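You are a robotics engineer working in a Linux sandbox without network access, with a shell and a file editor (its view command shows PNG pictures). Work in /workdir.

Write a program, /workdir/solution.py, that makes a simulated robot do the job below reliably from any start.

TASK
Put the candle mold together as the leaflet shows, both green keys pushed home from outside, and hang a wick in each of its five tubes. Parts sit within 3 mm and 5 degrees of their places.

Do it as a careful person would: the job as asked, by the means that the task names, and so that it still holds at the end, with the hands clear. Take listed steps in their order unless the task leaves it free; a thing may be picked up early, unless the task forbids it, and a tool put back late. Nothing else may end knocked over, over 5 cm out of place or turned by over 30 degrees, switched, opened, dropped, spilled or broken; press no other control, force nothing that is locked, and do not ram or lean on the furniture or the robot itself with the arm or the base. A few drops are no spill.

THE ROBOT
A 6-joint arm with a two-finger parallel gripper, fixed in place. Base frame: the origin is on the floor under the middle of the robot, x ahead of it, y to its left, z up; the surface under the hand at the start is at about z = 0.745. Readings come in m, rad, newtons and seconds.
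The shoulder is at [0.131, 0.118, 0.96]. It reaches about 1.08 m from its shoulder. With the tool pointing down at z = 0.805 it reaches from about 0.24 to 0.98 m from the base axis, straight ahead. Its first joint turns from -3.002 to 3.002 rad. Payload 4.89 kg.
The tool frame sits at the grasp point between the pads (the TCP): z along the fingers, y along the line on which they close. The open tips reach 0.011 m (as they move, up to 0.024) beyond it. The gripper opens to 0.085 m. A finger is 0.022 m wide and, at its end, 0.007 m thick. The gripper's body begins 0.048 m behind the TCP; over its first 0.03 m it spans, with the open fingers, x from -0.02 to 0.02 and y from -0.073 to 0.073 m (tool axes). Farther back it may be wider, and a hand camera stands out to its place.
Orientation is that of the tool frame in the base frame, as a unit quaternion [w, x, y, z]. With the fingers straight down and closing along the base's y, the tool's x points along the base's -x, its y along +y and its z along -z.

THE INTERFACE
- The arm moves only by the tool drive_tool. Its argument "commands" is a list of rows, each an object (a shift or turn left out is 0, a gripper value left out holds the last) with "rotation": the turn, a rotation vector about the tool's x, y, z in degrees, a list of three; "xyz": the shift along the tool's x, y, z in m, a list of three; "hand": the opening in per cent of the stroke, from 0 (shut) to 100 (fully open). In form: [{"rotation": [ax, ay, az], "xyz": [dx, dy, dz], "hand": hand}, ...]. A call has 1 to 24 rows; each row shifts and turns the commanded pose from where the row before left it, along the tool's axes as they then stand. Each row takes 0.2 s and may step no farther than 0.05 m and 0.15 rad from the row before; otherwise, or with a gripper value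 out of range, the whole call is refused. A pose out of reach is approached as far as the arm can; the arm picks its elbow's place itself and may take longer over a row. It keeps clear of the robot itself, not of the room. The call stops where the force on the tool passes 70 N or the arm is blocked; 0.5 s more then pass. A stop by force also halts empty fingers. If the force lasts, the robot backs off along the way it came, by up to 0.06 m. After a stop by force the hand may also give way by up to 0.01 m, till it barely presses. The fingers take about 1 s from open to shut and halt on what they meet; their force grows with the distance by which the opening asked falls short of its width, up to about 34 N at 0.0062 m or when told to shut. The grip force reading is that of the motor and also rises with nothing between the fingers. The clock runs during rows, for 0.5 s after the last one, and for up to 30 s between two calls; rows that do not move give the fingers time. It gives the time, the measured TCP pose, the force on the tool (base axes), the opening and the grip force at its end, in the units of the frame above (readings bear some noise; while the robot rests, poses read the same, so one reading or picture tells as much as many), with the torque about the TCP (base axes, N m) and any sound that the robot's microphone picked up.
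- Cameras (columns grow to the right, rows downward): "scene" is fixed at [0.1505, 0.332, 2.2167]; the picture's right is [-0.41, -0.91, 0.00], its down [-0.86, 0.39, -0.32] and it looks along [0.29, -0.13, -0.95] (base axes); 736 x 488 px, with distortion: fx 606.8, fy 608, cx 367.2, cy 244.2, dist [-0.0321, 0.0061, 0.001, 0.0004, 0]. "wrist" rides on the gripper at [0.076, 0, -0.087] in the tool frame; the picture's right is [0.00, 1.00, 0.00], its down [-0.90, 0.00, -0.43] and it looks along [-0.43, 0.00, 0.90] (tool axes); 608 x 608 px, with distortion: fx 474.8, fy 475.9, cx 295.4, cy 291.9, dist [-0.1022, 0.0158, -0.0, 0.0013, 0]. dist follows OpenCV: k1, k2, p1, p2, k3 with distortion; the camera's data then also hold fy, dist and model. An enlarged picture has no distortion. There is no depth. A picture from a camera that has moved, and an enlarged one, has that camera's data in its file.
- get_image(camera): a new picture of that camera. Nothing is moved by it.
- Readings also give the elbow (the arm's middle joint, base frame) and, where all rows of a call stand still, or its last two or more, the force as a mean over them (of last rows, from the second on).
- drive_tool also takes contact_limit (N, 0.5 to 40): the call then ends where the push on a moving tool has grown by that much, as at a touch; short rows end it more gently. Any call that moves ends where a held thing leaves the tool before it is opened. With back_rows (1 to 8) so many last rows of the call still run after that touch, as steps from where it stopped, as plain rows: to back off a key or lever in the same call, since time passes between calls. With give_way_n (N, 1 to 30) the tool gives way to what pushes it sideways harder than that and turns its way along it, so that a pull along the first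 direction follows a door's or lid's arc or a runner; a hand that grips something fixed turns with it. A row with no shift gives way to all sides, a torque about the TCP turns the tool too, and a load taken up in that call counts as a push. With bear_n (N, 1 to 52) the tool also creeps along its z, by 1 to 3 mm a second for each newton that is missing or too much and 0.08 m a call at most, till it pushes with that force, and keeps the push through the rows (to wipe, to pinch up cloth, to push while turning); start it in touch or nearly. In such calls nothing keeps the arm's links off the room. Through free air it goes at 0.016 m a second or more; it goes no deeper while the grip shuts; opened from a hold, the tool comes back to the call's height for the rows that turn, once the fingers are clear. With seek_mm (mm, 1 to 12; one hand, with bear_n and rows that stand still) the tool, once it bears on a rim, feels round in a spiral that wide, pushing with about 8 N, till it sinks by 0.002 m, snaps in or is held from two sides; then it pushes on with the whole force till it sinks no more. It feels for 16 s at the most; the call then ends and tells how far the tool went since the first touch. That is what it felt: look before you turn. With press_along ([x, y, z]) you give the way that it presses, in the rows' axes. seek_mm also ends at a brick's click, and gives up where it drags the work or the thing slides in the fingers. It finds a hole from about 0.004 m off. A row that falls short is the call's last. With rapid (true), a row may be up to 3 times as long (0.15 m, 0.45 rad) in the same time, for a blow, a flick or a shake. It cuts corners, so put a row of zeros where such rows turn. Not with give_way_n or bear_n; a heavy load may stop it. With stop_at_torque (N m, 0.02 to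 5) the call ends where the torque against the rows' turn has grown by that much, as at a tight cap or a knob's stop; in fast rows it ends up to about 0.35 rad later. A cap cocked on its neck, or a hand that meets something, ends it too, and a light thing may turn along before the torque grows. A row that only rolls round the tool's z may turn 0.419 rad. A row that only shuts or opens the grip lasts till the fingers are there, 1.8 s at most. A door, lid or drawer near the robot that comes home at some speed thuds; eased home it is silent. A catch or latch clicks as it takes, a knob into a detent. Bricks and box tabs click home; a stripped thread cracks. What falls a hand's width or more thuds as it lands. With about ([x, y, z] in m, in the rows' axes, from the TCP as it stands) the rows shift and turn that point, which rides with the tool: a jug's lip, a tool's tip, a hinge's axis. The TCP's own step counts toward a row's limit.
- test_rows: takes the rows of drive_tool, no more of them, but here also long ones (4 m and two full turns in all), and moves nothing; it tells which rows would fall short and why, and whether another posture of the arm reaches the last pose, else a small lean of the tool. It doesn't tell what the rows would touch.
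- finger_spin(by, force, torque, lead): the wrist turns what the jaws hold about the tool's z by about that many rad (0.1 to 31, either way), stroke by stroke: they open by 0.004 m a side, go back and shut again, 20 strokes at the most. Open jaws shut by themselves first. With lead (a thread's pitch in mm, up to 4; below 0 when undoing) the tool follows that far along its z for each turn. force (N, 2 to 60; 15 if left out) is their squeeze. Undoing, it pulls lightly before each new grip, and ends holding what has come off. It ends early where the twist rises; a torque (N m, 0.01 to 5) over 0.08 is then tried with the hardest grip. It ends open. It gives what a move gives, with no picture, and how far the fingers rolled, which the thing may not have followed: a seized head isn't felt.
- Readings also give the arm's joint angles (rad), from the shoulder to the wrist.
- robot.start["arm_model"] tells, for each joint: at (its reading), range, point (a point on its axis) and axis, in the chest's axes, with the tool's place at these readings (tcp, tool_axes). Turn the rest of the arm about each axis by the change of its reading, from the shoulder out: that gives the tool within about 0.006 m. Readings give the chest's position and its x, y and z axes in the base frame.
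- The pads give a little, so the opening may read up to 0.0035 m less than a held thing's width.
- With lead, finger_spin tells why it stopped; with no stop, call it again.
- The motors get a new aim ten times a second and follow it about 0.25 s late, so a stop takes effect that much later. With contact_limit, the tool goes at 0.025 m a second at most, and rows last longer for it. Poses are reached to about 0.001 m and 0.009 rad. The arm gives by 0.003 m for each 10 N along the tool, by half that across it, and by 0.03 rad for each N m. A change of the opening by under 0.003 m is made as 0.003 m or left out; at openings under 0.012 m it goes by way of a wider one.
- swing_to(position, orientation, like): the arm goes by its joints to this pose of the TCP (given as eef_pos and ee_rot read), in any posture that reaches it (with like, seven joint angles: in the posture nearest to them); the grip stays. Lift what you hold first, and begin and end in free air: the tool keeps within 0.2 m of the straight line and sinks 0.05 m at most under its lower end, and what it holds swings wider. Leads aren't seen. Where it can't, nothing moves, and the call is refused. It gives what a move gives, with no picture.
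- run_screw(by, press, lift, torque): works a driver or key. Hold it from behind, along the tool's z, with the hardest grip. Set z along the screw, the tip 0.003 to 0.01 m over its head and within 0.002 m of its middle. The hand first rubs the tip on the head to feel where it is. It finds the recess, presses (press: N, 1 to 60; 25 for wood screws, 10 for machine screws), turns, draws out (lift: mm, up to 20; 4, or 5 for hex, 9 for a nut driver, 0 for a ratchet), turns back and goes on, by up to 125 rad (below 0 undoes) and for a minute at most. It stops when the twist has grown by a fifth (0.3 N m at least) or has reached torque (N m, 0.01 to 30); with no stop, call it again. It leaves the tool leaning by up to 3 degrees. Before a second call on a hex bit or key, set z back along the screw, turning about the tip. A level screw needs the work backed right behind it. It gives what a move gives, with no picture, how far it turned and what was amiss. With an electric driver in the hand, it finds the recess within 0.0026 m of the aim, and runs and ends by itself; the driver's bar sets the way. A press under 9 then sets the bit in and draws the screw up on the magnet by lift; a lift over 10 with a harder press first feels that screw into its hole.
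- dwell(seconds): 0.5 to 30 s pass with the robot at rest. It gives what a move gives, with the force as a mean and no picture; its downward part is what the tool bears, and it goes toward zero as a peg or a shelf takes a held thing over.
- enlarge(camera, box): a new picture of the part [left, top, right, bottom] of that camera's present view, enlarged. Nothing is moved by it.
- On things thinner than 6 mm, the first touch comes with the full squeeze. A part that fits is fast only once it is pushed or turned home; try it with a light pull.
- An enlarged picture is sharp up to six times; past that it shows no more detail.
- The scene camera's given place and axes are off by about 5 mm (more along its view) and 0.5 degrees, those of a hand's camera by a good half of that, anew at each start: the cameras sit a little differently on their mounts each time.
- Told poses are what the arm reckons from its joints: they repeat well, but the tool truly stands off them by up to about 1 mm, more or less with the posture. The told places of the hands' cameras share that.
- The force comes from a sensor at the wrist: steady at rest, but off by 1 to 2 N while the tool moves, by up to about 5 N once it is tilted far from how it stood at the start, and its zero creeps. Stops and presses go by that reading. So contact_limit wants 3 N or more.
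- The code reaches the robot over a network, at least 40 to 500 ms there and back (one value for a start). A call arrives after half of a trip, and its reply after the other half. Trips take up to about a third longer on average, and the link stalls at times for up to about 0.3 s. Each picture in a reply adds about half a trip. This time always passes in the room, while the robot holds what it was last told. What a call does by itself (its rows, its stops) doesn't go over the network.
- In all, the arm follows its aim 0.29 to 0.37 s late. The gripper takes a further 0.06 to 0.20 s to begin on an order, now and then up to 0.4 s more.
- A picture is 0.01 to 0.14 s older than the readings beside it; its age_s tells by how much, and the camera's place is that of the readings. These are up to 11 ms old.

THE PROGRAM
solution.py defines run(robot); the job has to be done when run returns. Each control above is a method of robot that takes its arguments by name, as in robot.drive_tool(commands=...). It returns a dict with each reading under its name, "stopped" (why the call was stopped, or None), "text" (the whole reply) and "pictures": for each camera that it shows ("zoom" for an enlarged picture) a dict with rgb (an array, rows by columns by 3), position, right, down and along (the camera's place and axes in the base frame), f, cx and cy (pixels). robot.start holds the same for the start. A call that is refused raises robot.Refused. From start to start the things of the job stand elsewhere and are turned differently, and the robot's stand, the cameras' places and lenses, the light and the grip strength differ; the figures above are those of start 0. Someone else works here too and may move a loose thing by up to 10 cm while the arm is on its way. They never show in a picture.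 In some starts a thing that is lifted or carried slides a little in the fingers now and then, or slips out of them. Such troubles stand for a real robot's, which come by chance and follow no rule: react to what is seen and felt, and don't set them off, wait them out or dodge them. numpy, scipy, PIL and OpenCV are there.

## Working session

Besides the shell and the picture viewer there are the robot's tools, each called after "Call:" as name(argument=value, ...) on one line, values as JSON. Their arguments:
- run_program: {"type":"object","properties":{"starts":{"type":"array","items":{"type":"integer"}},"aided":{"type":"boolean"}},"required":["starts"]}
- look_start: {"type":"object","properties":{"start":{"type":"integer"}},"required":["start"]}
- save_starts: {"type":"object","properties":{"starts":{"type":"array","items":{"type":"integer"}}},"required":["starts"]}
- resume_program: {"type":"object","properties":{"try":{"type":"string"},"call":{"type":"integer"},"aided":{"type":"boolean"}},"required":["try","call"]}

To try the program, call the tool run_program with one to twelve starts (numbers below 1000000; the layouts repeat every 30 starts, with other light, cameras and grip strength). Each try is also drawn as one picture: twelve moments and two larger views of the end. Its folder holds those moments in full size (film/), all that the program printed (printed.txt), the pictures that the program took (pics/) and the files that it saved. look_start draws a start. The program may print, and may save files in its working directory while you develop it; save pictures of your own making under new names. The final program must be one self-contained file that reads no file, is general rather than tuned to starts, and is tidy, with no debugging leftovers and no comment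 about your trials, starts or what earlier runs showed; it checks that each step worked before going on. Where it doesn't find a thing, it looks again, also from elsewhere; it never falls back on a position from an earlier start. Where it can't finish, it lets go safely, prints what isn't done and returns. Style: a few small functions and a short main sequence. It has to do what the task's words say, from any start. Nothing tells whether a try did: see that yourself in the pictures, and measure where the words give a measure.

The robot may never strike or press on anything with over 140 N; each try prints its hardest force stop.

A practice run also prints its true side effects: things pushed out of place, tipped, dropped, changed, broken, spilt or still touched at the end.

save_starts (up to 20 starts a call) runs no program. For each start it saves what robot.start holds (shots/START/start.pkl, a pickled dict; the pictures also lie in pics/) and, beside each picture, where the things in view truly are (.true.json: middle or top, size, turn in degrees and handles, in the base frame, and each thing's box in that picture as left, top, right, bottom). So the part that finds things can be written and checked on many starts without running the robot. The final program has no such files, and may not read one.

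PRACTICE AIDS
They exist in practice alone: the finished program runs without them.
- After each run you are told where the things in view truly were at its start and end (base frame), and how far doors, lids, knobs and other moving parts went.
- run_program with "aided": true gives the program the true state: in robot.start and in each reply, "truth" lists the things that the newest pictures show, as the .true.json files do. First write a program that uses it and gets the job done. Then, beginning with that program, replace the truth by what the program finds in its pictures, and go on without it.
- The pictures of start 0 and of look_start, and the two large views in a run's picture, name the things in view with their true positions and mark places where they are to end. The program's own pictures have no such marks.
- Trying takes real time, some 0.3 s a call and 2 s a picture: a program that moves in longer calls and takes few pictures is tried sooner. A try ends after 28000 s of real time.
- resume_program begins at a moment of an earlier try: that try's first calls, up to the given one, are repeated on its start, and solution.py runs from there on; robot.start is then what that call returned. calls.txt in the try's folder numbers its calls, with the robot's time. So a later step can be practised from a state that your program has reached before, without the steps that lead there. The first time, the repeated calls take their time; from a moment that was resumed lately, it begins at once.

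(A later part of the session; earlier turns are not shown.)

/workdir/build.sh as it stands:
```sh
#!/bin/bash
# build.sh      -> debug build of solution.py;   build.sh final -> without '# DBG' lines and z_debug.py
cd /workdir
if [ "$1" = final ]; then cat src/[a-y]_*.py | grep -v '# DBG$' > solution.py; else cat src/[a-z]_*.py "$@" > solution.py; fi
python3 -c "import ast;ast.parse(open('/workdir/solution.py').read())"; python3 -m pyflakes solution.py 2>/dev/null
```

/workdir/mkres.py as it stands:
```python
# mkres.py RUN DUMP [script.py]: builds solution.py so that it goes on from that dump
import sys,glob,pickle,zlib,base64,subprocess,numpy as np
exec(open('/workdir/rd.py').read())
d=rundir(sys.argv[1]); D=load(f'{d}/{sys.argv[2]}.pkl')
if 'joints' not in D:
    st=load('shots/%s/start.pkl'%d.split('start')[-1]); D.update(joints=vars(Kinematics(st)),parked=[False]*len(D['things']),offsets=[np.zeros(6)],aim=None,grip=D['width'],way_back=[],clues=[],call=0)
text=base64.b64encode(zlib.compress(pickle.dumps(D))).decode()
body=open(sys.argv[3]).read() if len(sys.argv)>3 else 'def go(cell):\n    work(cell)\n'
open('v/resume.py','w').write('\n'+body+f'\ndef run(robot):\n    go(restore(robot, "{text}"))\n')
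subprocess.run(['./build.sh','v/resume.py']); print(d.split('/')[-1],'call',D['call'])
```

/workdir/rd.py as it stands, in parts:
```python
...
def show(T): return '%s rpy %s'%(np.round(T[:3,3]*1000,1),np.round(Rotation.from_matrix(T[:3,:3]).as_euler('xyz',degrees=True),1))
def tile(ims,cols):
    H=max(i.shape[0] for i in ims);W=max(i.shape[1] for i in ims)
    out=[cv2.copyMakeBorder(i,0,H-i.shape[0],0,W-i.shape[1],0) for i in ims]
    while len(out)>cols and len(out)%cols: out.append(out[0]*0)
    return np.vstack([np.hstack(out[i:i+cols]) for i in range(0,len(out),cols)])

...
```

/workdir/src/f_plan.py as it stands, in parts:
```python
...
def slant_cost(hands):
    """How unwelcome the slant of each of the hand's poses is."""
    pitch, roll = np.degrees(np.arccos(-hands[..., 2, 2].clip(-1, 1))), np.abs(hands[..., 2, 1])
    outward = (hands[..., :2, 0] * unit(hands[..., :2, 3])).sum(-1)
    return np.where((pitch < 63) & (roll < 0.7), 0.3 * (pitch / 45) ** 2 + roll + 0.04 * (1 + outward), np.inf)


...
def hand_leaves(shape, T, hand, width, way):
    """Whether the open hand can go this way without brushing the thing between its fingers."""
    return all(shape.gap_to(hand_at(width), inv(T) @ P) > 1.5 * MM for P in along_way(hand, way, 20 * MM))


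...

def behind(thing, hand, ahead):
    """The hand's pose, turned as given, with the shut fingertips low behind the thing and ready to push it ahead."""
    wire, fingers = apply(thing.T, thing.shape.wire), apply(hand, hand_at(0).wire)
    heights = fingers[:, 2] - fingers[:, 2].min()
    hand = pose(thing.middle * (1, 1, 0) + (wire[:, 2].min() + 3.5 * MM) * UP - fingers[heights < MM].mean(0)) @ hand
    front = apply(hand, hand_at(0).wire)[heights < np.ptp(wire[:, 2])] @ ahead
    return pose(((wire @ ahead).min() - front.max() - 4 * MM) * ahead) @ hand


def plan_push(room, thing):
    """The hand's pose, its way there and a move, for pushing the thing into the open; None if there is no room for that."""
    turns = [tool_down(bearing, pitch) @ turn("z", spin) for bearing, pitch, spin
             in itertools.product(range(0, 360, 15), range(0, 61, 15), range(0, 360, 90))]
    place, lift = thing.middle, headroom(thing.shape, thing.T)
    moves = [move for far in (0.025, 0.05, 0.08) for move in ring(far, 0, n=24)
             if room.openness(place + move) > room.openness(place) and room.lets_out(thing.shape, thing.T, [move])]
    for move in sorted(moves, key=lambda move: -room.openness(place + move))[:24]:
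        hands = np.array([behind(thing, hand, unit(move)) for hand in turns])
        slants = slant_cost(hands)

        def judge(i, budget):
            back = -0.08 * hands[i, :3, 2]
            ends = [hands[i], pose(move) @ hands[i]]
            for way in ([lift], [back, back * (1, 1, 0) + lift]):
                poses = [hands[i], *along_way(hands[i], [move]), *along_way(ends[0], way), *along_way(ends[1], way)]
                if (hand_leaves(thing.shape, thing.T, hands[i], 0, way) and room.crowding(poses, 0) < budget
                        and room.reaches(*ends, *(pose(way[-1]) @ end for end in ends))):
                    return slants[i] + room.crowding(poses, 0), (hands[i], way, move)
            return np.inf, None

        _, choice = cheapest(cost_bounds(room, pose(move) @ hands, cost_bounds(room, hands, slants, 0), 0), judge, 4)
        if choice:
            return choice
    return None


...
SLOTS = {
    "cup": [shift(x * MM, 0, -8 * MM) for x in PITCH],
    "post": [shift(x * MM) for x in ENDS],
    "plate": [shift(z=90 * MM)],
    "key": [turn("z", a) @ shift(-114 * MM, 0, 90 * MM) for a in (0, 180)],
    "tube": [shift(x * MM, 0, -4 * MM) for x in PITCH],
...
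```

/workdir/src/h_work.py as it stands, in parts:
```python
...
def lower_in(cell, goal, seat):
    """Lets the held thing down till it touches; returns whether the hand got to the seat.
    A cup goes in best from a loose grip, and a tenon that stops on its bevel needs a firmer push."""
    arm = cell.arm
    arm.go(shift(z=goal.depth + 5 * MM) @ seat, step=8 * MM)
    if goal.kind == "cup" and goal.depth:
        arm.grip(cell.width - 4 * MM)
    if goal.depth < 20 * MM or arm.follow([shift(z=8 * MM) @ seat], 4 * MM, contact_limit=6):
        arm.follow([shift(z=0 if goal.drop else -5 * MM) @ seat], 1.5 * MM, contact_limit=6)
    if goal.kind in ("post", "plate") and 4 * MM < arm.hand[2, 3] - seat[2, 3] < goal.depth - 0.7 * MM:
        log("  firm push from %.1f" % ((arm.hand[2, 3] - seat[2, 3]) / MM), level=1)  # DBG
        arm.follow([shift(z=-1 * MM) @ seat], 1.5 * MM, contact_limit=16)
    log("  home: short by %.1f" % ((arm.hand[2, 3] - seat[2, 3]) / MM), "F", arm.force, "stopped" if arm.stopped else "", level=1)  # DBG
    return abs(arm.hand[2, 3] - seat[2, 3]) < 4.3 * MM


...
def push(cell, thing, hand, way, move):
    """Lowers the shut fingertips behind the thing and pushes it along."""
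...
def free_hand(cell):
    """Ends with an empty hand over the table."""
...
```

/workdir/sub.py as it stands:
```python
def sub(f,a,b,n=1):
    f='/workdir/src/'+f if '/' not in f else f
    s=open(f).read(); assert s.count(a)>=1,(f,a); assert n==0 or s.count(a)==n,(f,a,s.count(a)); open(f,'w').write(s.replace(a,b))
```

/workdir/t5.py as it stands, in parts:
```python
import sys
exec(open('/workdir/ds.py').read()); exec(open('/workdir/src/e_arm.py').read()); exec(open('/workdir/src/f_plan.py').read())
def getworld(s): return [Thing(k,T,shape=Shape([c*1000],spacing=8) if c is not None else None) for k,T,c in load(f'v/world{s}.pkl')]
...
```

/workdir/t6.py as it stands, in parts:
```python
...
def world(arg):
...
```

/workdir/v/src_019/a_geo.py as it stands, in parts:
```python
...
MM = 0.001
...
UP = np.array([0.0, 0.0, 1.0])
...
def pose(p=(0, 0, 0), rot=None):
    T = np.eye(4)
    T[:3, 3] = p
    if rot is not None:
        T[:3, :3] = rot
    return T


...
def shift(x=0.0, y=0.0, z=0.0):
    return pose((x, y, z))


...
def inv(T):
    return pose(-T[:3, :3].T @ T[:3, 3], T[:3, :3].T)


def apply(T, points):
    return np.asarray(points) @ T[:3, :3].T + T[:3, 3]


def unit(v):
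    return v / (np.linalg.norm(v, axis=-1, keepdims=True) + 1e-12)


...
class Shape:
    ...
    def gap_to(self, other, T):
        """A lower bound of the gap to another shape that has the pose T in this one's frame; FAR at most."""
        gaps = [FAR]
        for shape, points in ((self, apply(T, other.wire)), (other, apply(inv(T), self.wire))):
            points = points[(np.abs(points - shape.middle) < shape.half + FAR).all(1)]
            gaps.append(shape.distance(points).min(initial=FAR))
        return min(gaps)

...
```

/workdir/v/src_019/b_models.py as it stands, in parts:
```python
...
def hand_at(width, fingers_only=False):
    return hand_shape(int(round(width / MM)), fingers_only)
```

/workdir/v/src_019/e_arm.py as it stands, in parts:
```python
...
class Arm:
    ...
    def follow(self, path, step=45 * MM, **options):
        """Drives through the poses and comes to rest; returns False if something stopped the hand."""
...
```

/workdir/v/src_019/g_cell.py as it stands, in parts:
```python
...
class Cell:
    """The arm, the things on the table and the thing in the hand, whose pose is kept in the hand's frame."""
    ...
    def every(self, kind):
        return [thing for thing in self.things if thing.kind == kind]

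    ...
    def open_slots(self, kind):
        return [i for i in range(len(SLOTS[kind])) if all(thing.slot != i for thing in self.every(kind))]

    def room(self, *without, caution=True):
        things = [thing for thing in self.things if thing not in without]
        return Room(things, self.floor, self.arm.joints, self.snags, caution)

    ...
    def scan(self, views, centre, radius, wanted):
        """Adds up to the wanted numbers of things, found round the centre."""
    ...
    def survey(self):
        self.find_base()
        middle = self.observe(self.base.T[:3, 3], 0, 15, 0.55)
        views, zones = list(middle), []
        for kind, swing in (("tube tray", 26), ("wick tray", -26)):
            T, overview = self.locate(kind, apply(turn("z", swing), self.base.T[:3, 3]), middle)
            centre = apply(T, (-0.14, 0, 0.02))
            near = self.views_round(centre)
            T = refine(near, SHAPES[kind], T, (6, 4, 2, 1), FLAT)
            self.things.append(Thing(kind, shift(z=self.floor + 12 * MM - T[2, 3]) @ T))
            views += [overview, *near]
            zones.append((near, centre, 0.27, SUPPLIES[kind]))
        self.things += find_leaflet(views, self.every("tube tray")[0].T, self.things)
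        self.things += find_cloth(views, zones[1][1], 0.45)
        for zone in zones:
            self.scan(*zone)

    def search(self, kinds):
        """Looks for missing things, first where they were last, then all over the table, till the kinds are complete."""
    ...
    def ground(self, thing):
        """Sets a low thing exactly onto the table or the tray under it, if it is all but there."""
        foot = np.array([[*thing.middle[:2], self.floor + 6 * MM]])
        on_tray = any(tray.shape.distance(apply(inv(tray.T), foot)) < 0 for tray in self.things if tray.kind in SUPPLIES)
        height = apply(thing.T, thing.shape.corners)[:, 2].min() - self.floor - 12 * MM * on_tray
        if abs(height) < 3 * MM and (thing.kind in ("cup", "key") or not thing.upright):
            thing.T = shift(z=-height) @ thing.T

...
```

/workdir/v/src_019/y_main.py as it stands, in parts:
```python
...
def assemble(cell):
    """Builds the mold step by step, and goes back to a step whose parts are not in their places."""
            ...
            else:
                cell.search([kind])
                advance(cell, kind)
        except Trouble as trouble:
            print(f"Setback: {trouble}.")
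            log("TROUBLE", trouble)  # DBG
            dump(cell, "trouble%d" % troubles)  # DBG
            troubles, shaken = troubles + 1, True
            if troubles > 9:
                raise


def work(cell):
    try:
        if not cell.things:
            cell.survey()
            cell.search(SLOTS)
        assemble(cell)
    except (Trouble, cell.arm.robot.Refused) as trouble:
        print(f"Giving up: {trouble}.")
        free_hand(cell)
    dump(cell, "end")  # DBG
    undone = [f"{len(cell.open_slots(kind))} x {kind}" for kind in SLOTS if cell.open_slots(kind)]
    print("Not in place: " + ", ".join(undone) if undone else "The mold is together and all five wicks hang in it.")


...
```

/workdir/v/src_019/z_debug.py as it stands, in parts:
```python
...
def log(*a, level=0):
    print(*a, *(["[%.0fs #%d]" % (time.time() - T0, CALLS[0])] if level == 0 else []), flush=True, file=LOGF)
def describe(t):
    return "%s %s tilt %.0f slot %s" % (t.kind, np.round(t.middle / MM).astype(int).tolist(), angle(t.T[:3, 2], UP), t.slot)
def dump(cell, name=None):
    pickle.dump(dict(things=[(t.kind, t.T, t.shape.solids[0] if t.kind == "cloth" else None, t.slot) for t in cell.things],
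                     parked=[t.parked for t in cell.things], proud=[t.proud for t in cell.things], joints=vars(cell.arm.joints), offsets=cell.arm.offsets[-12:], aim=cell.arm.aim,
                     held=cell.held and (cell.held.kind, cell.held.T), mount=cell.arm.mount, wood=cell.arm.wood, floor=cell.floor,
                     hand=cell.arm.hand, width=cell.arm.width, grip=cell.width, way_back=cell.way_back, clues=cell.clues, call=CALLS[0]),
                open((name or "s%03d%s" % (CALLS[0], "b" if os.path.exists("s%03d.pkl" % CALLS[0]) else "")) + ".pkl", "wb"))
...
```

View /workdir/v/a.png

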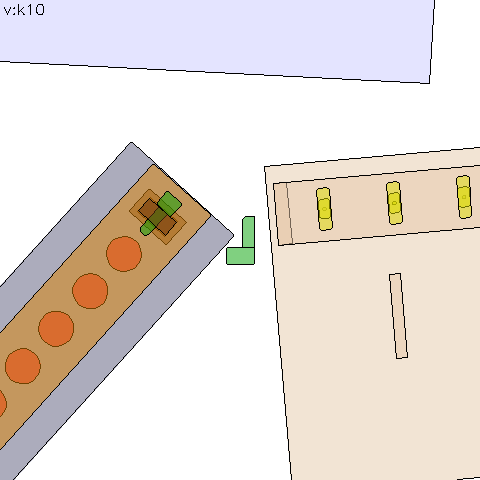

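```bash
cd /workdir; export OMP_NUM_THREADS=1 OPENBLAS_NUM_THREADS=1
python3 - <<'E'
from sub import sub
s=open('src/f_plan.py').read()
a=s.index('def behind'); b=s.index('def plan_push')
new='''def behind(thing, hand, ahead, depth):
    """The hand's pose, turned as given, with the shut fingertips ready to push the thing ahead:
    behind it, and by the depth lower than its top."""
    wire, fingers = apply(thing.T, thing.shape.wire), apply(hand, hand_at(0).wire)
    wire = wire[wire[:, 2] > wire[:, 2].max() - depth]
    heights = fingers[:, 2] - fingers[:, 2].min()
    hand = pose([*wire.mean(0)[:2], wire[:, 2].max() - depth] - fingers[heights < MM].mean(0) * (1, 1, 0) - fingers[:, 2].min() * UP) @ hand
    front = apply(hand, hand_at(0).wire)[heights < depth] @ ahead
    return pose(((wire @ ahead).min() - front.max() - 2.5 * MM) * ahead) @ hand


'''
open('src/f_plan.py','w').write(s[:a]+new+s[b:])
sub('f_plan.py','''        hands = np.array([behind(thing, hand, unit(move)) for hand in turns])
        slants = slant_cost(hands)
''','''        hands = np.array([behind(thing, hand, unit(move), depth) for hand in turns for depth in depths])
        slants = slant_cost(hands) + np.tile(2 * MM / depths, len(turns))
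''')
sub('f_plan.py','''    place, lift = thing.middle,''','''    depths = np.array([np.ptp(apply(thing.T, thing.shape.corners)[:, 2]) - 3.5 * MM, 2.2 * MM])
    place, lift = thing.middle,''')
sub('f_plan.py','''hand_leaves(thing.shape, thing.T, hands[i], 0, way) and''','''hand_leaves(thing.shape, thing.T, hands[i], 0, way) and thing.shape.gap_to(hand_at(0), inv(thing.T) @ hands[i]) > 0 and''')
E
./build.sh; cat > x4.py <<'E'
exec(open('/workdir/t6.py').read().split("if __name__")[0])
for arg in sys.argv[1:]:
    cell=world(arg); kind=next(k for k in SLOTS if cell.open_slots(k))
    for t in cell.every(kind):
        if t.loose:
            t0=time.time(); c=plan_push(cell.room(t),t)
            print(arg,describe(t),c and (show(c[0]),len(c[1]),c[2]/MM,(c[0][:3,3]-t.middle)/MM),'%.0fs'%(time.time()-t0))
E
python3 x4.py v:k10 v:k13 $(ls v/fail_v_mc* | sed 's#v/#v:#; s#.pkl##')
```

```text
v:k10 key [747, 5, 752] tilt 90 slot None ('[736.2  -2.9 778.3] rpy [180. -60.  15.]', 1, array([-77.27,  20.71,   0.  ]), array([-10.4 ,  -8.16,  26.43])) 2s
v:k13 key [337, -330, 751] tilt 150 slot None None 0s
v:fail_v_mc_2_20 wick [771, -28, 751] tilt 92 slot None ('[767.1 -88.4 774.5] rpy [180. -15. 180.]', 1, array([ 0., 80.,  0.]), array([ -4.16, -60.81,  23.56])) 1s
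v:fail_v_mc_2_22 wick [796, -88, 763] tilt 92 slot None ('[729.1 -95.7 781.8] rpy [180. -60.  30.]', 2, array([25.,  0.,  0.]), array([-67.3 ,  -7.45,  18.96])) 1s
v:fail_v_mc_2_24 wick [679, 109, 769] tilt 92 slot None ('[691.9 125.3 791.1] rpy [180. -45. 165.]', 2, array([-20.71, -77.27,   0.  ]), array([13.12, 15.88, 22.22])) 2s
v:fail_v_mc_2_38 wick [718, -315, 762] tilt 92 slot None ('[ 763.3 -281.1  784.6] rpy [180. -45. -15.]', 2, array([-43.3, -25. ,   0. ]), array([44.86, 33.69, 22.22])) 1s
```

```bash
cd /workdir; cat > v/s1.py <<'E'
def go(cell):
    cell.search(["key"])
    for _ in range(2):
        key = [k for k in cell.every("key") if k.loose][0]
        choice = plan_push(cell.room(key), key)
        log("push", describe(key), choice and choice[2] / MM)
        if not choice:
            return
        push(cell, key, *choice)
        cell.search(["key"])
E
python3 mkres.py 018_start10 s253 v/s1.py
```

```text
018_start10 call 253
```

Call:
resume_program(try="018_start10", call=253)

```text
start 10: the program ran to its end; ended at 726 s after 42 calls; force stops 0; side effects: none; picture: runs/020_start10/film.png
truly, at the start (base frame, m): soapstone mold base middle [0.684, 0.137, 0.754], turned 138.0 degrees; rubber tip cup middle [0.656, 0.543, 0.765], turned -18.0 degrees; tin candle tube middle [0.77, 0.42, 0.814], turned -96.0 degrees; waxed wick middle [0.769, -0.055, 0.82], turned 5.0 degrees; rubber tip cup middle [0.583, 0.472, 0.765], turned 87.0 degrees; tin candle tube middle [0.704, 0.368, 0.81], turned 123.0 degrees; waxed wick middle [0.773, -0.105, 0.82], turned 5.0 degrees; rubber tip cup middle [0.512, 0.541, 0.753], turned 27.0 degrees; tin candle tube middle [0.72, 0.549, 0.81], turned -75.0 degrees; waxed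 wick middle [0.778, -0.155, 0.82], turned 5.0 degrees; rubber tip cup middle [0.627, 0.46, 0.765], turned -62.0 degrees; tin candle tube middle [0.625, 0.372, 0.81], turned -149.0 degrees; waxed wick middle [0.782, -0.205, 0.82], turned 5.0 degrees; rubber tip cup middle [0.719, 0.427, 0.765], turned 146.0 degrees; tin candle tube middle [0.77, 0.37, 0.814], turned -90.0 degrees; waxed wick middle [0.786, -0.254, 0.82], turned 5.0 degrees
truly, at the end (base frame, m): soapstone mold base middle [0.684, 0.137, 0.754], turned 138.0 degrees; rubber tip cup middle [0.711, 0.112, 0.763], turned -48.0 degrees; tin candle tube middle [0.77, 0.42, 0.814], turned -96.0 degrees; waxed wick middle [0.769, -0.055, 0.82], turned 5.0 degrees; rubber tip cup middle [0.657, 0.161, 0.763], turned 28.0 degrees; tin candle tube middle [0.704, 0.368, 0.81], turned 123.0 degrees; waxed wick middle [0.773, -0.105, 0.82], turned 5.0 degrees; rubber tip cup middle [0.738, 0.088, 0.763], turned -32.0 degrees; tin candle tube middle [0.72, 0.549, 0.81], turned -74.0 degrees; waxed wick middle [0.778, -0.155, 0.82], turned 5.0 degrees; rubber tip cup middle [0.685, 0.137, 0.763], turned -120.0 degrees; tin candle tube middle [0.625, 0.372, 0.81], turned -149.0 degrees; waxed wick middle [0.782, -0.205, 0.82], turned 5.0 degrees; rubber tip cup middle [0.63, 0.185, 0.766], turned -176.0 degrees; tin candle tube middle [0.77, 0.37, 0.814], turned -90.0 degrees; waxed wick middle [0.786, -0.254, 0.82], turned 5.0 degrees
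```

```bash
cd /workdir; ls runs | tail -1; grep -v 'anchor\|look #' runs/020*/log.txt | cut -c1-220 | tail -50
```

```text
020_start10
search [0.7 0.  0.8] {'key': 1} [1s #253]
    drive 14  off [ 0.2 -0.3 -0.4] 0.19 F [ 0.3  1.2 -0.9] 
    drive 14  off [ 0.5 -0.5 -0. ] 0.25 F [ 1.8  0.9 -0.3] 
    drive 20  off [-0.6 -0.1 -0.1] 0.26 F [ 0.1 -0.5 -0.8] 
    drive 13  off [-0.2  0.3  0.3] 0.25 F [ 0.8 -0.2 -0.8] 
  found key [746, 5, 752] tilt 88 slot None [22s #261]
push key [746, 5, 752] tilt 88 slot None [-77.3  20.7   0. ] [23s #261]
    grip 0.0 -> 0.0 F [ 0.6  0.4 -0.7] 
    drive 24  off [ 0.2 -0.3 -0.9] 0.27 F [ 0.7 -0.5  0. ] 
    drive 6  off [ 0.1 -0.2 -0.6] 0.31 F [ 1.5 -0.7  0.4] 
    drive 10  off [-0.4  0.1 -0.3] 0.31 F [ 2.3 -1.   1.3] 
    drive 8 {'contact_limit': 6} off [-0.2  0.1  0.2] 0.28 F [ 2.1 -0.4  0.9] 
    drive 21 {'contact_limit': 6} off [0.6 0.3 0.7] 0.29 F [ 3.3 -1.2  4. ] 
    drive 4  off [-0.   0.3 -0.2] 0.28 F [ 1.7 -0.4  0.6] 
    drive 20  off [-0.6  0.2  0.5] 0.28 F [ 1.6 -0.9  0.7] 
search [0.7 0.  0.8] {'key': 1} [54s #270]
    drive 24  off [-1.1 -0.3  0.5] 0.15 F [ 0.3  0.3 -1.3] 
    drive 6  off [-0.7 -0.2  0.7] 0.09 F [ 0.7  0.4 -1.1] 
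    drive 14  off [-0.8  0.7  0.4] 0.36 F [1.5 0.9 0.5] 
    drive 20  off [-0.5  0.7  0.3] 0.29 F [-0.7  0.3 -1.3] 
    drive 13  off [-1.1 -0.  -0.4] 0.12 F [ 0.7  0.7 -0.6] 
  found key [677, 22, 752] tilt 90 slot None [78s #279]
push key [677, 22, 752] tilt 90 slot None [-77.3  20.7   0. ] [78s #279]
    grip 0.0 -> 0.0 F [ 0.8  0.8 -0.7] 
    drive 10  off [-0.4  0.4 -0.4] 0.14 F [0.  0.3 0. ] 
  track key [0.3 0.3 0. ] 0.1 deg, score 1.36
    drive 10  off [-0.2 -0.1 -0.4] 0.12 F [ 0.6  0.5 -0.1] 
    drive 8 {'contact_limit': 6} off [-0.2 -0.1 -0.1] 0.12 F [0.6 0.9 0.1] 
    drive 21 {'contact_limit': 6} off [ 0.8 -0.9  0.4] 0.12 F [0.3 1.  0.1] 
    drive 4  off [ 0.3 -0.1  0.1] 0.09 F [0.8 0.7 0.1] 
    drive 20  off [-0.6 -0.4 -0.2] 0.09 F [ 0.8  0.5 -1.1] 
search [0.7 0.  0.8] {'key': 1} [100s #287]
    drive 13  off [-0.5 -0.2  0.2] 0.36 F [ 0.4  1.  -0.9] 
    drive 14  off [-0.4  0.1 -0.4] 0.25 F [1.3 1.  0.1] 
    drive 21  off [-0.1  0.2 -0.2] 0.14 F [ 0.1  0.1 -0.5] 
    drive 14  off [ 0.1 -0.8 -0.1] 0.20 F [ 0.1  0.7 -0.4] 
  found key [617, 29, 752] tilt 90 slot None [122s #295]
```

```bash
cd /workdir; for s in 8 12 13; do echo "== $s"; grep -v 'anchor\|look #\|tactic\|drive' runs/018_start$s/log.txt | grep -B7 -A3 'TROUBLE.*did not close' | cut -c1-170; done | head -120
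```

```text
== 8
plan cup [210, 585, 756] tilt 0 slot None cost 0.34 tip [-0.4  0.  11.8] slant 15 way 1 [361s #64]
    grip 37.0 -> 37.6 F [1.1 0.4 0.6] 
  track cup [ 1.  -0.6  0. ] 0.0 deg, score 1.18
  track cup [ 1.1 -0.8  0. ] 0.0 deg, score 1.17
    grip 17.5 -> 18.0 F [ 0.6 -0.5  2.5] 
  gripped 18.0 of 25.0, off 0.3 -0.6
    grip 37.0 -> 36.7 F [-0.2  0.   0.2] 
TROUBLE the fingers did not close on the cup [388s #72]
search [0.2 0.6 0.8] {'cup': 1} [392s #73]
  found cup [210, 586, 753] tilt 0 slot None [415s #81]
plan cup [346, 641, 765] tilt 0 slot None cost 0.33 tip [-3.7  0.  11.1] slant 15 way 1 [427s #81]
--
  set down post [516, 194, 808] tilt 0 slot None [-290.3  -56.3   -6. ] 0.0 deg [860s #205]
plan cup [167, 685, 758] tilt 90 slot None cost 0.65 tip [-2.1  0.  11.1] slant 45 way 1 [865s #206]
    grip 37.0 -> 36.7 F [ 0.2  0.7 -0.3] 
  track cup [-3.6 -2.2  0. ] 0.4 deg, score 1.18
    grip 17.5 -> 17.6 F [ 0.   2.9 -0.6] 
  gripped 17.6 of 25.0, off 0.1 1.0
    grip 37.0 -> 36.7 F [ 0.   2.5 -0.7] 
TROUBLE the fingers did not close on the cup [885s #215]
search [0.2 0.7 0.8] {'cup': 1} [889s #216]
  found cup [169, 688, 758] tilt 90 slot None [909s #224]
plan cup [169, 688, 758] tilt 90 slot None cost 0.65 tip [-2.1  0.  11.1] slant 45 way 1 [911s #224]
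== 12
plan key [511, -517, 753] tilt 85 slot None cost 1.69 tip [-6.7  1.9 10. ] slant 90 way 1 [960s #254]
    grip 32.0 -> 32.0 F [ 0.5  0.4 -0.3] 
  track key [ 0.2 -0.2  0. ] 0.2 deg, score 1.31
  track key [-0.5  0.9  0. ] 0.8 deg, score 1.36
    grip 12.5 -> 23.7 F [ 0.5 -0.5  2.6] 
  gripped 23.7 of 20.0, off 0.7 -0.1
    grip 32.0 -> 32.3 F [0.4 0.1 0.7] 
TROUBLE the fingers did not close on the key [996s #262]
search [ 0.5 -0.5  0.8] {'key': 1} [1000s #263]
  found key [511, -518, 752] tilt 90 slot None [1018s #271]
plan key [511, -518, 752] tilt 90 slot None cost 1.47 tip [ 4.8 -3.   3.3] slant 90 way 1 [1073s #271]
    grip 52.4 -> 52.5 F [-0.2  0.4  0.3] 
  track key [0.2 0.4 0. ] 0.2 deg, score 1.23
  track key [0.3 0.1 0. ] 0.2 deg, score 1.32
    grip 26.9 -> 39.2 F [0.7 0.7 1. ] 
  gripped 39.2 of 34.4, off -0.1 0.6
    grip 52.4 -> 53.1 F [0.4 0.8 0.3] 
TROUBLE the fingers did not close on the key [1108s #279]
search [ 0.5 -0.5  0.8] {'key': 1} [1113s #280]
  found key [510, -514, 752] tilt 90 slot None [1136s #288]
plan key [510, -514, 752] tilt 90 slot None cost 2.86 tip [4.8 5.7 8.3] slant 150 way 1 [1196s #288]
== 13
plan cup [499, 284, 753] tilt 0 slot None cost 0.31 tip [ 0.   0.  11.8] slant 0 way 1 [211s #37]
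    grip 37.0 -> 36.7 F [-0.1 -0.9  0.1] 
  track cup [-0.1 -0.4  0. ] 0.0 deg, score 1.35
  track cup [ 0.3 -0.   0. ] 0.0 deg, score 1.41
    grip 17.5 -> 17.6 F [0.5 0.2 0.8] 
  gripped 17.6 of 25.0, off -0.1 -0.5
    grip 37.0 -> 36.7 F [0.4 0.  0.7] 
TROUBLE the fingers did not close on the cup [252s #46]
search [0.5 0.3 0.8] {'cup': 1} [256s #47]
  found cup [405, 320, 753] tilt 0 slot None [278s #55]
plan cup [507, 227, 753] tilt 0 slot None cost 0.45 tip [-0.4  0.  11.8] slant 15 way 1 [279s #55]
```

```bash
cd /workdir; for s in 10 11 12 13 18 19 20 25 27 28 5 8; do echo -n "$s: "; grep 'home: short\|set down' runs/018_start$s/log.txt | grep -B1 'set down cup.*slot' | grep home | awk '{printf "%s ", $4}'; echo; done; grep -v 'look #\|tactic' runs/018_start10/log.txt | grep -B22 'set down cup \[63' | cut -c1-170
```

```text
10: 0.0 0.1 -1.5 -0.2 3.8 
11: 3.7 3.9 3.6 4.3 0.8 -2.6 
12: 3.5 4.3 0.6 -2.4 3.4 
13: 0.3 0.0 -0.1 3.6 0.1 
18: 2.8 3.6 -3.2 2.9 -1.0 -2.5 
19: -0.1 0.7 0.3 0.5 
20: 4.1 3.4 0.1 3.2 3.9 
25: -0.7 -0.4 -0.5 0.2 -0.2 
27: -0.0 1.2 0.7 1.3 -0.2 3.7 
28: 0.0 -0.1 -0.0 0.1 -0.0 
5: -0.2 0.2 0.3 3.7 -0.1 
8: 3.0 -4.0 -2.0 4.1 2.4 2.4 
    drive 6  off [ 0.6  0.4 -0.1] 0.15 F [2.  0.9 1.4] 
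  track cup [0.3 0.1 0. ] 0.0 deg, score 1.27
    drive 8 {'contact_limit': 6} off [-0.   0.  -0.1] 0.15 F [0.8 1.1 0.5] 
    drive 17 {'contact_limit': 6} off [ 0.4 -0.5  0.5] 0.27 F [1.1 1.  1. ] 
    grip 17.5 -> 19.9 F [1.1 0.9 2.5] 
  gripped 19.9 of 25.0, off 0.8 0.2
    drive 11  off [ 0.4 -0.6  0.3] 0.15 F [1.9 0.8 0.1] 
    drive 12  off [-0.2  0.2  0.3] 0.15 F [1.6 0.9 0.1] 
  held cup [-0.   0.7  0.1] [ 0.  -0.4 -0. ] score 1.11
    drive 14  off [-2.   0.6 -0.2] 0.22 F [ 0.8  0.5 -0.6] 
  held cup [0.1 0.6 1.1] [0.  0.8 0. ] score 1.22
  anchor base [-0.1 -0.2  0. ] 0.08 deg 273 0.95
    drive 10  off [ 0.6 -0.2 -0.3] 0.30 F [ 1.2 -0.1  0. ] 
  held cup [0.3 0.7 0.1] [-0.   0.4 -0. ] score 1.19
  anchor base [0.7 0.6 0. ] 0.02 deg 211 0.92
    drive 3  off [ 0.4 -0.3  0.1] 0.31 F [ 0.3 -0.3  0.5] 
    grip 21.0 -> 19.9 F [ 0.7 -0.5  0.2] 
    drive 14 {'contact_limit': 6} off [-0.3  0.8  8.8] 0.24 F [-0.1 -0.5  0.5] stopped in row 10: the force on the tool changed by as much as was ask
  home: short by 3.8 F [-0.1 -0.5  0.5] stopped
    grip 33.0 -> 32.4 F [ 1.3 -0.5  0.2] 
    drive 8  off [ 0.7 -0.8  0.7] 0.00 F [0.9 0.3 0. ] 
  track cup [-0.1 -0.2  0. ] 0.0 deg, score 1.01
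  set down cup [631, 186, 763] tilt 0 slot None [72.   0.2 -8. ] 0.0 deg [698s #139]
```

```bash
cd /workdir; export OMP_NUM_THREADS=1 OPENBLAS_NUM_THREADS=1
python3 - <<'E'
from sub import sub
sub('h_work.py','''    if goal.kind in ("post", "plate") and 4 * MM < arm.hand[2, 3] - seat[2, 3] < goal.depth - 0.7 * MM:
        log("  firm push from %.1f" % ((arm.hand[2, 3] - seat[2, 3]) / MM), level=1)  # DBG
        arm.follow([shift(z=-1 * MM) @ seat], 1.5 * MM, contact_limit=16)
''','''    short = arm.hand[2, 3] - seat[2, 3]
    log("  touched, short by %.1f" % (short / MM), level=1)  # DBG
    if goal.kind in ("post", "plate") and 4 * MM < short < goal.depth - 0.7 * MM:
        arm.follow([shift(z=-1 * MM) @ seat], 1.5 * MM, contact_limit=16)
    elif 1.8 * MM < short < 5 * MM:
        arm.follow([shift(z=0.4 * MM) @ seat], MM, contact_limit=7)
''')
sub('h_work.py','''    A cup goes in best from a loose grip, and a tenon that stops on its bevel needs a firmer push."""''','''    A cup goes in best from a loose grip, a tenon that stops on its bevel needs a firmer push,
    and a hand that has sprung back from the touch goes down again."""''')
sub('g_cell.py','''        if abs(height) < 3 * MM and (thing.kind in ("cup", "key") or not thing.upright):''','''        if abs(height) < (5 if thing.kind == "cup" else 3) * MM and (thing.kind in ("cup", "key") or not thing.upright):''')
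sub('g_cell.py','''            self.scan(*zone)
''','''            self.scan(*zone)
        self.search(SLOTS)
''')
s=open('src/y_main.py').read()
a=s.index('def work(cell)')
s=s[:a]+'''def report(cell):
    undone = [f"{len(cell.open_slots(kind))} x {kind}" for kind in SLOTS if cell.open_slots(kind)]
    undone += ["a key is not pushed home" for key in cell.every("key") if key.proud is not None]
    print("Not done: " + ", ".join(undone) if undone else "The mold is together and all five wicks hang in it.")


def run(robot):
    cell = Cell(robot)
    try:
        cell.survey()
        assemble(cell)
    except (Trouble, robot.Refused) as trouble:
        print(f"Giving up: {trouble}.")
        with contextlib.suppress(Trouble, robot.Refused):
            free_hand(cell)
    dump(cell, "end")  # DBG
    report(cell)
'''
open('src/y_main.py','w').write(s)
sub('y_main.py','troubles > 9','troubles > 15')
sub('/workdir/mkres.py',"'def go(cell):\\n    work(cell)\\n'","'run0 = run\\ndef go(cell):\\n    global Cell\\n    Cell.survey = lambda self: None\\n    Cell = lambda robot: cell\\n    run0(cell.arm.robot)\\n'")
E
cat src/y_main.py; ./build.sh; grep -n "arm.go\|Trouble" src/g_cell.py | head -30
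```

```text
# ---------------------------------------------------------------- the job

def assemble(cell):
    """Builds the mold step by step, and goes back to a step whose parts are not in their places."""
    checked, troubles, shaken = "cup", 0, False
    for _ in range(90):
        kind = next((kind for kind in SLOTS if cell.open_slots(kind)), None)
        proud = [key for key in cell.every("key") if key.proud is not None and not cell.open_slots("key")]
        dump(cell)  # DBG
        try:
            if shaken:
                free_hand(cell)
                cell.search(SLOTS)
                shaken = False
            elif proud:
                push_home(cell, proud[0])
                checked = "key"
            elif kind != checked:
                cell.inspect()
                checked = kind
            elif kind is None:
                return
            else:
                cell.search([kind])
                advance(cell, kind)
        except Trouble as trouble:
            print(f"Setback: {trouble}.")
            log("TROUBLE", trouble)  # DBG
            dump(cell, "trouble%d" % troubles)  # DBG
            troubles, shaken = troubles + 1, True
            if troubles > 15:
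                raise


def report(cell):
    undone = [f"{len(cell.open_slots(kind))} x {kind}" for kind in SLOTS if cell.open_slots(kind)]
    undone += ["a key is not pushed home" for key in cell.every("key") if key.proud is not None]
    print("Not done: " + ", ".join(undone) if undone else "The mold is together and all five wicks hang in it.")


def run(robot):
    cell = Cell(robot)
    try:
        cell.survey()
        assemble(cell)
    except (Trouble, robot.Refused) as trouble:
        print(f"Giving up: {trouble}.")
        with contextlib.suppress(Trouble, robot.Refused):
            free_hand(cell)
    dump(cell, "end")  # DBG
    report(cell)
89:            self.arm.go(self.way_back.pop(), step=10 * MM)
91:            self.arm.go(shift(z=-self.headway(self.arm.aim)) @ self.arm.aim, step=15 * MM)
111:            self.arm.go(*self.route(viewpoint(0.8 * self.arm.hand[:3, 3] * (1, 1, 0) + TABLE * UP,
115:            raise Trouble("there is no free way for the hand")
116:        self.arm.go(*path)
123:            raise Trouble(f"the {self.held.kind} has slid in the fingers")
131:            raise Trouble(f"the {kind} is no longer in the fingers")
156:        raise Trouble(f"the {kind} is nowhere to be seen")
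280:            raise Trouble(f"a {thing.kind} is not where it was")
286:            raise Trouble(f"a {other.kind} has moved")
```

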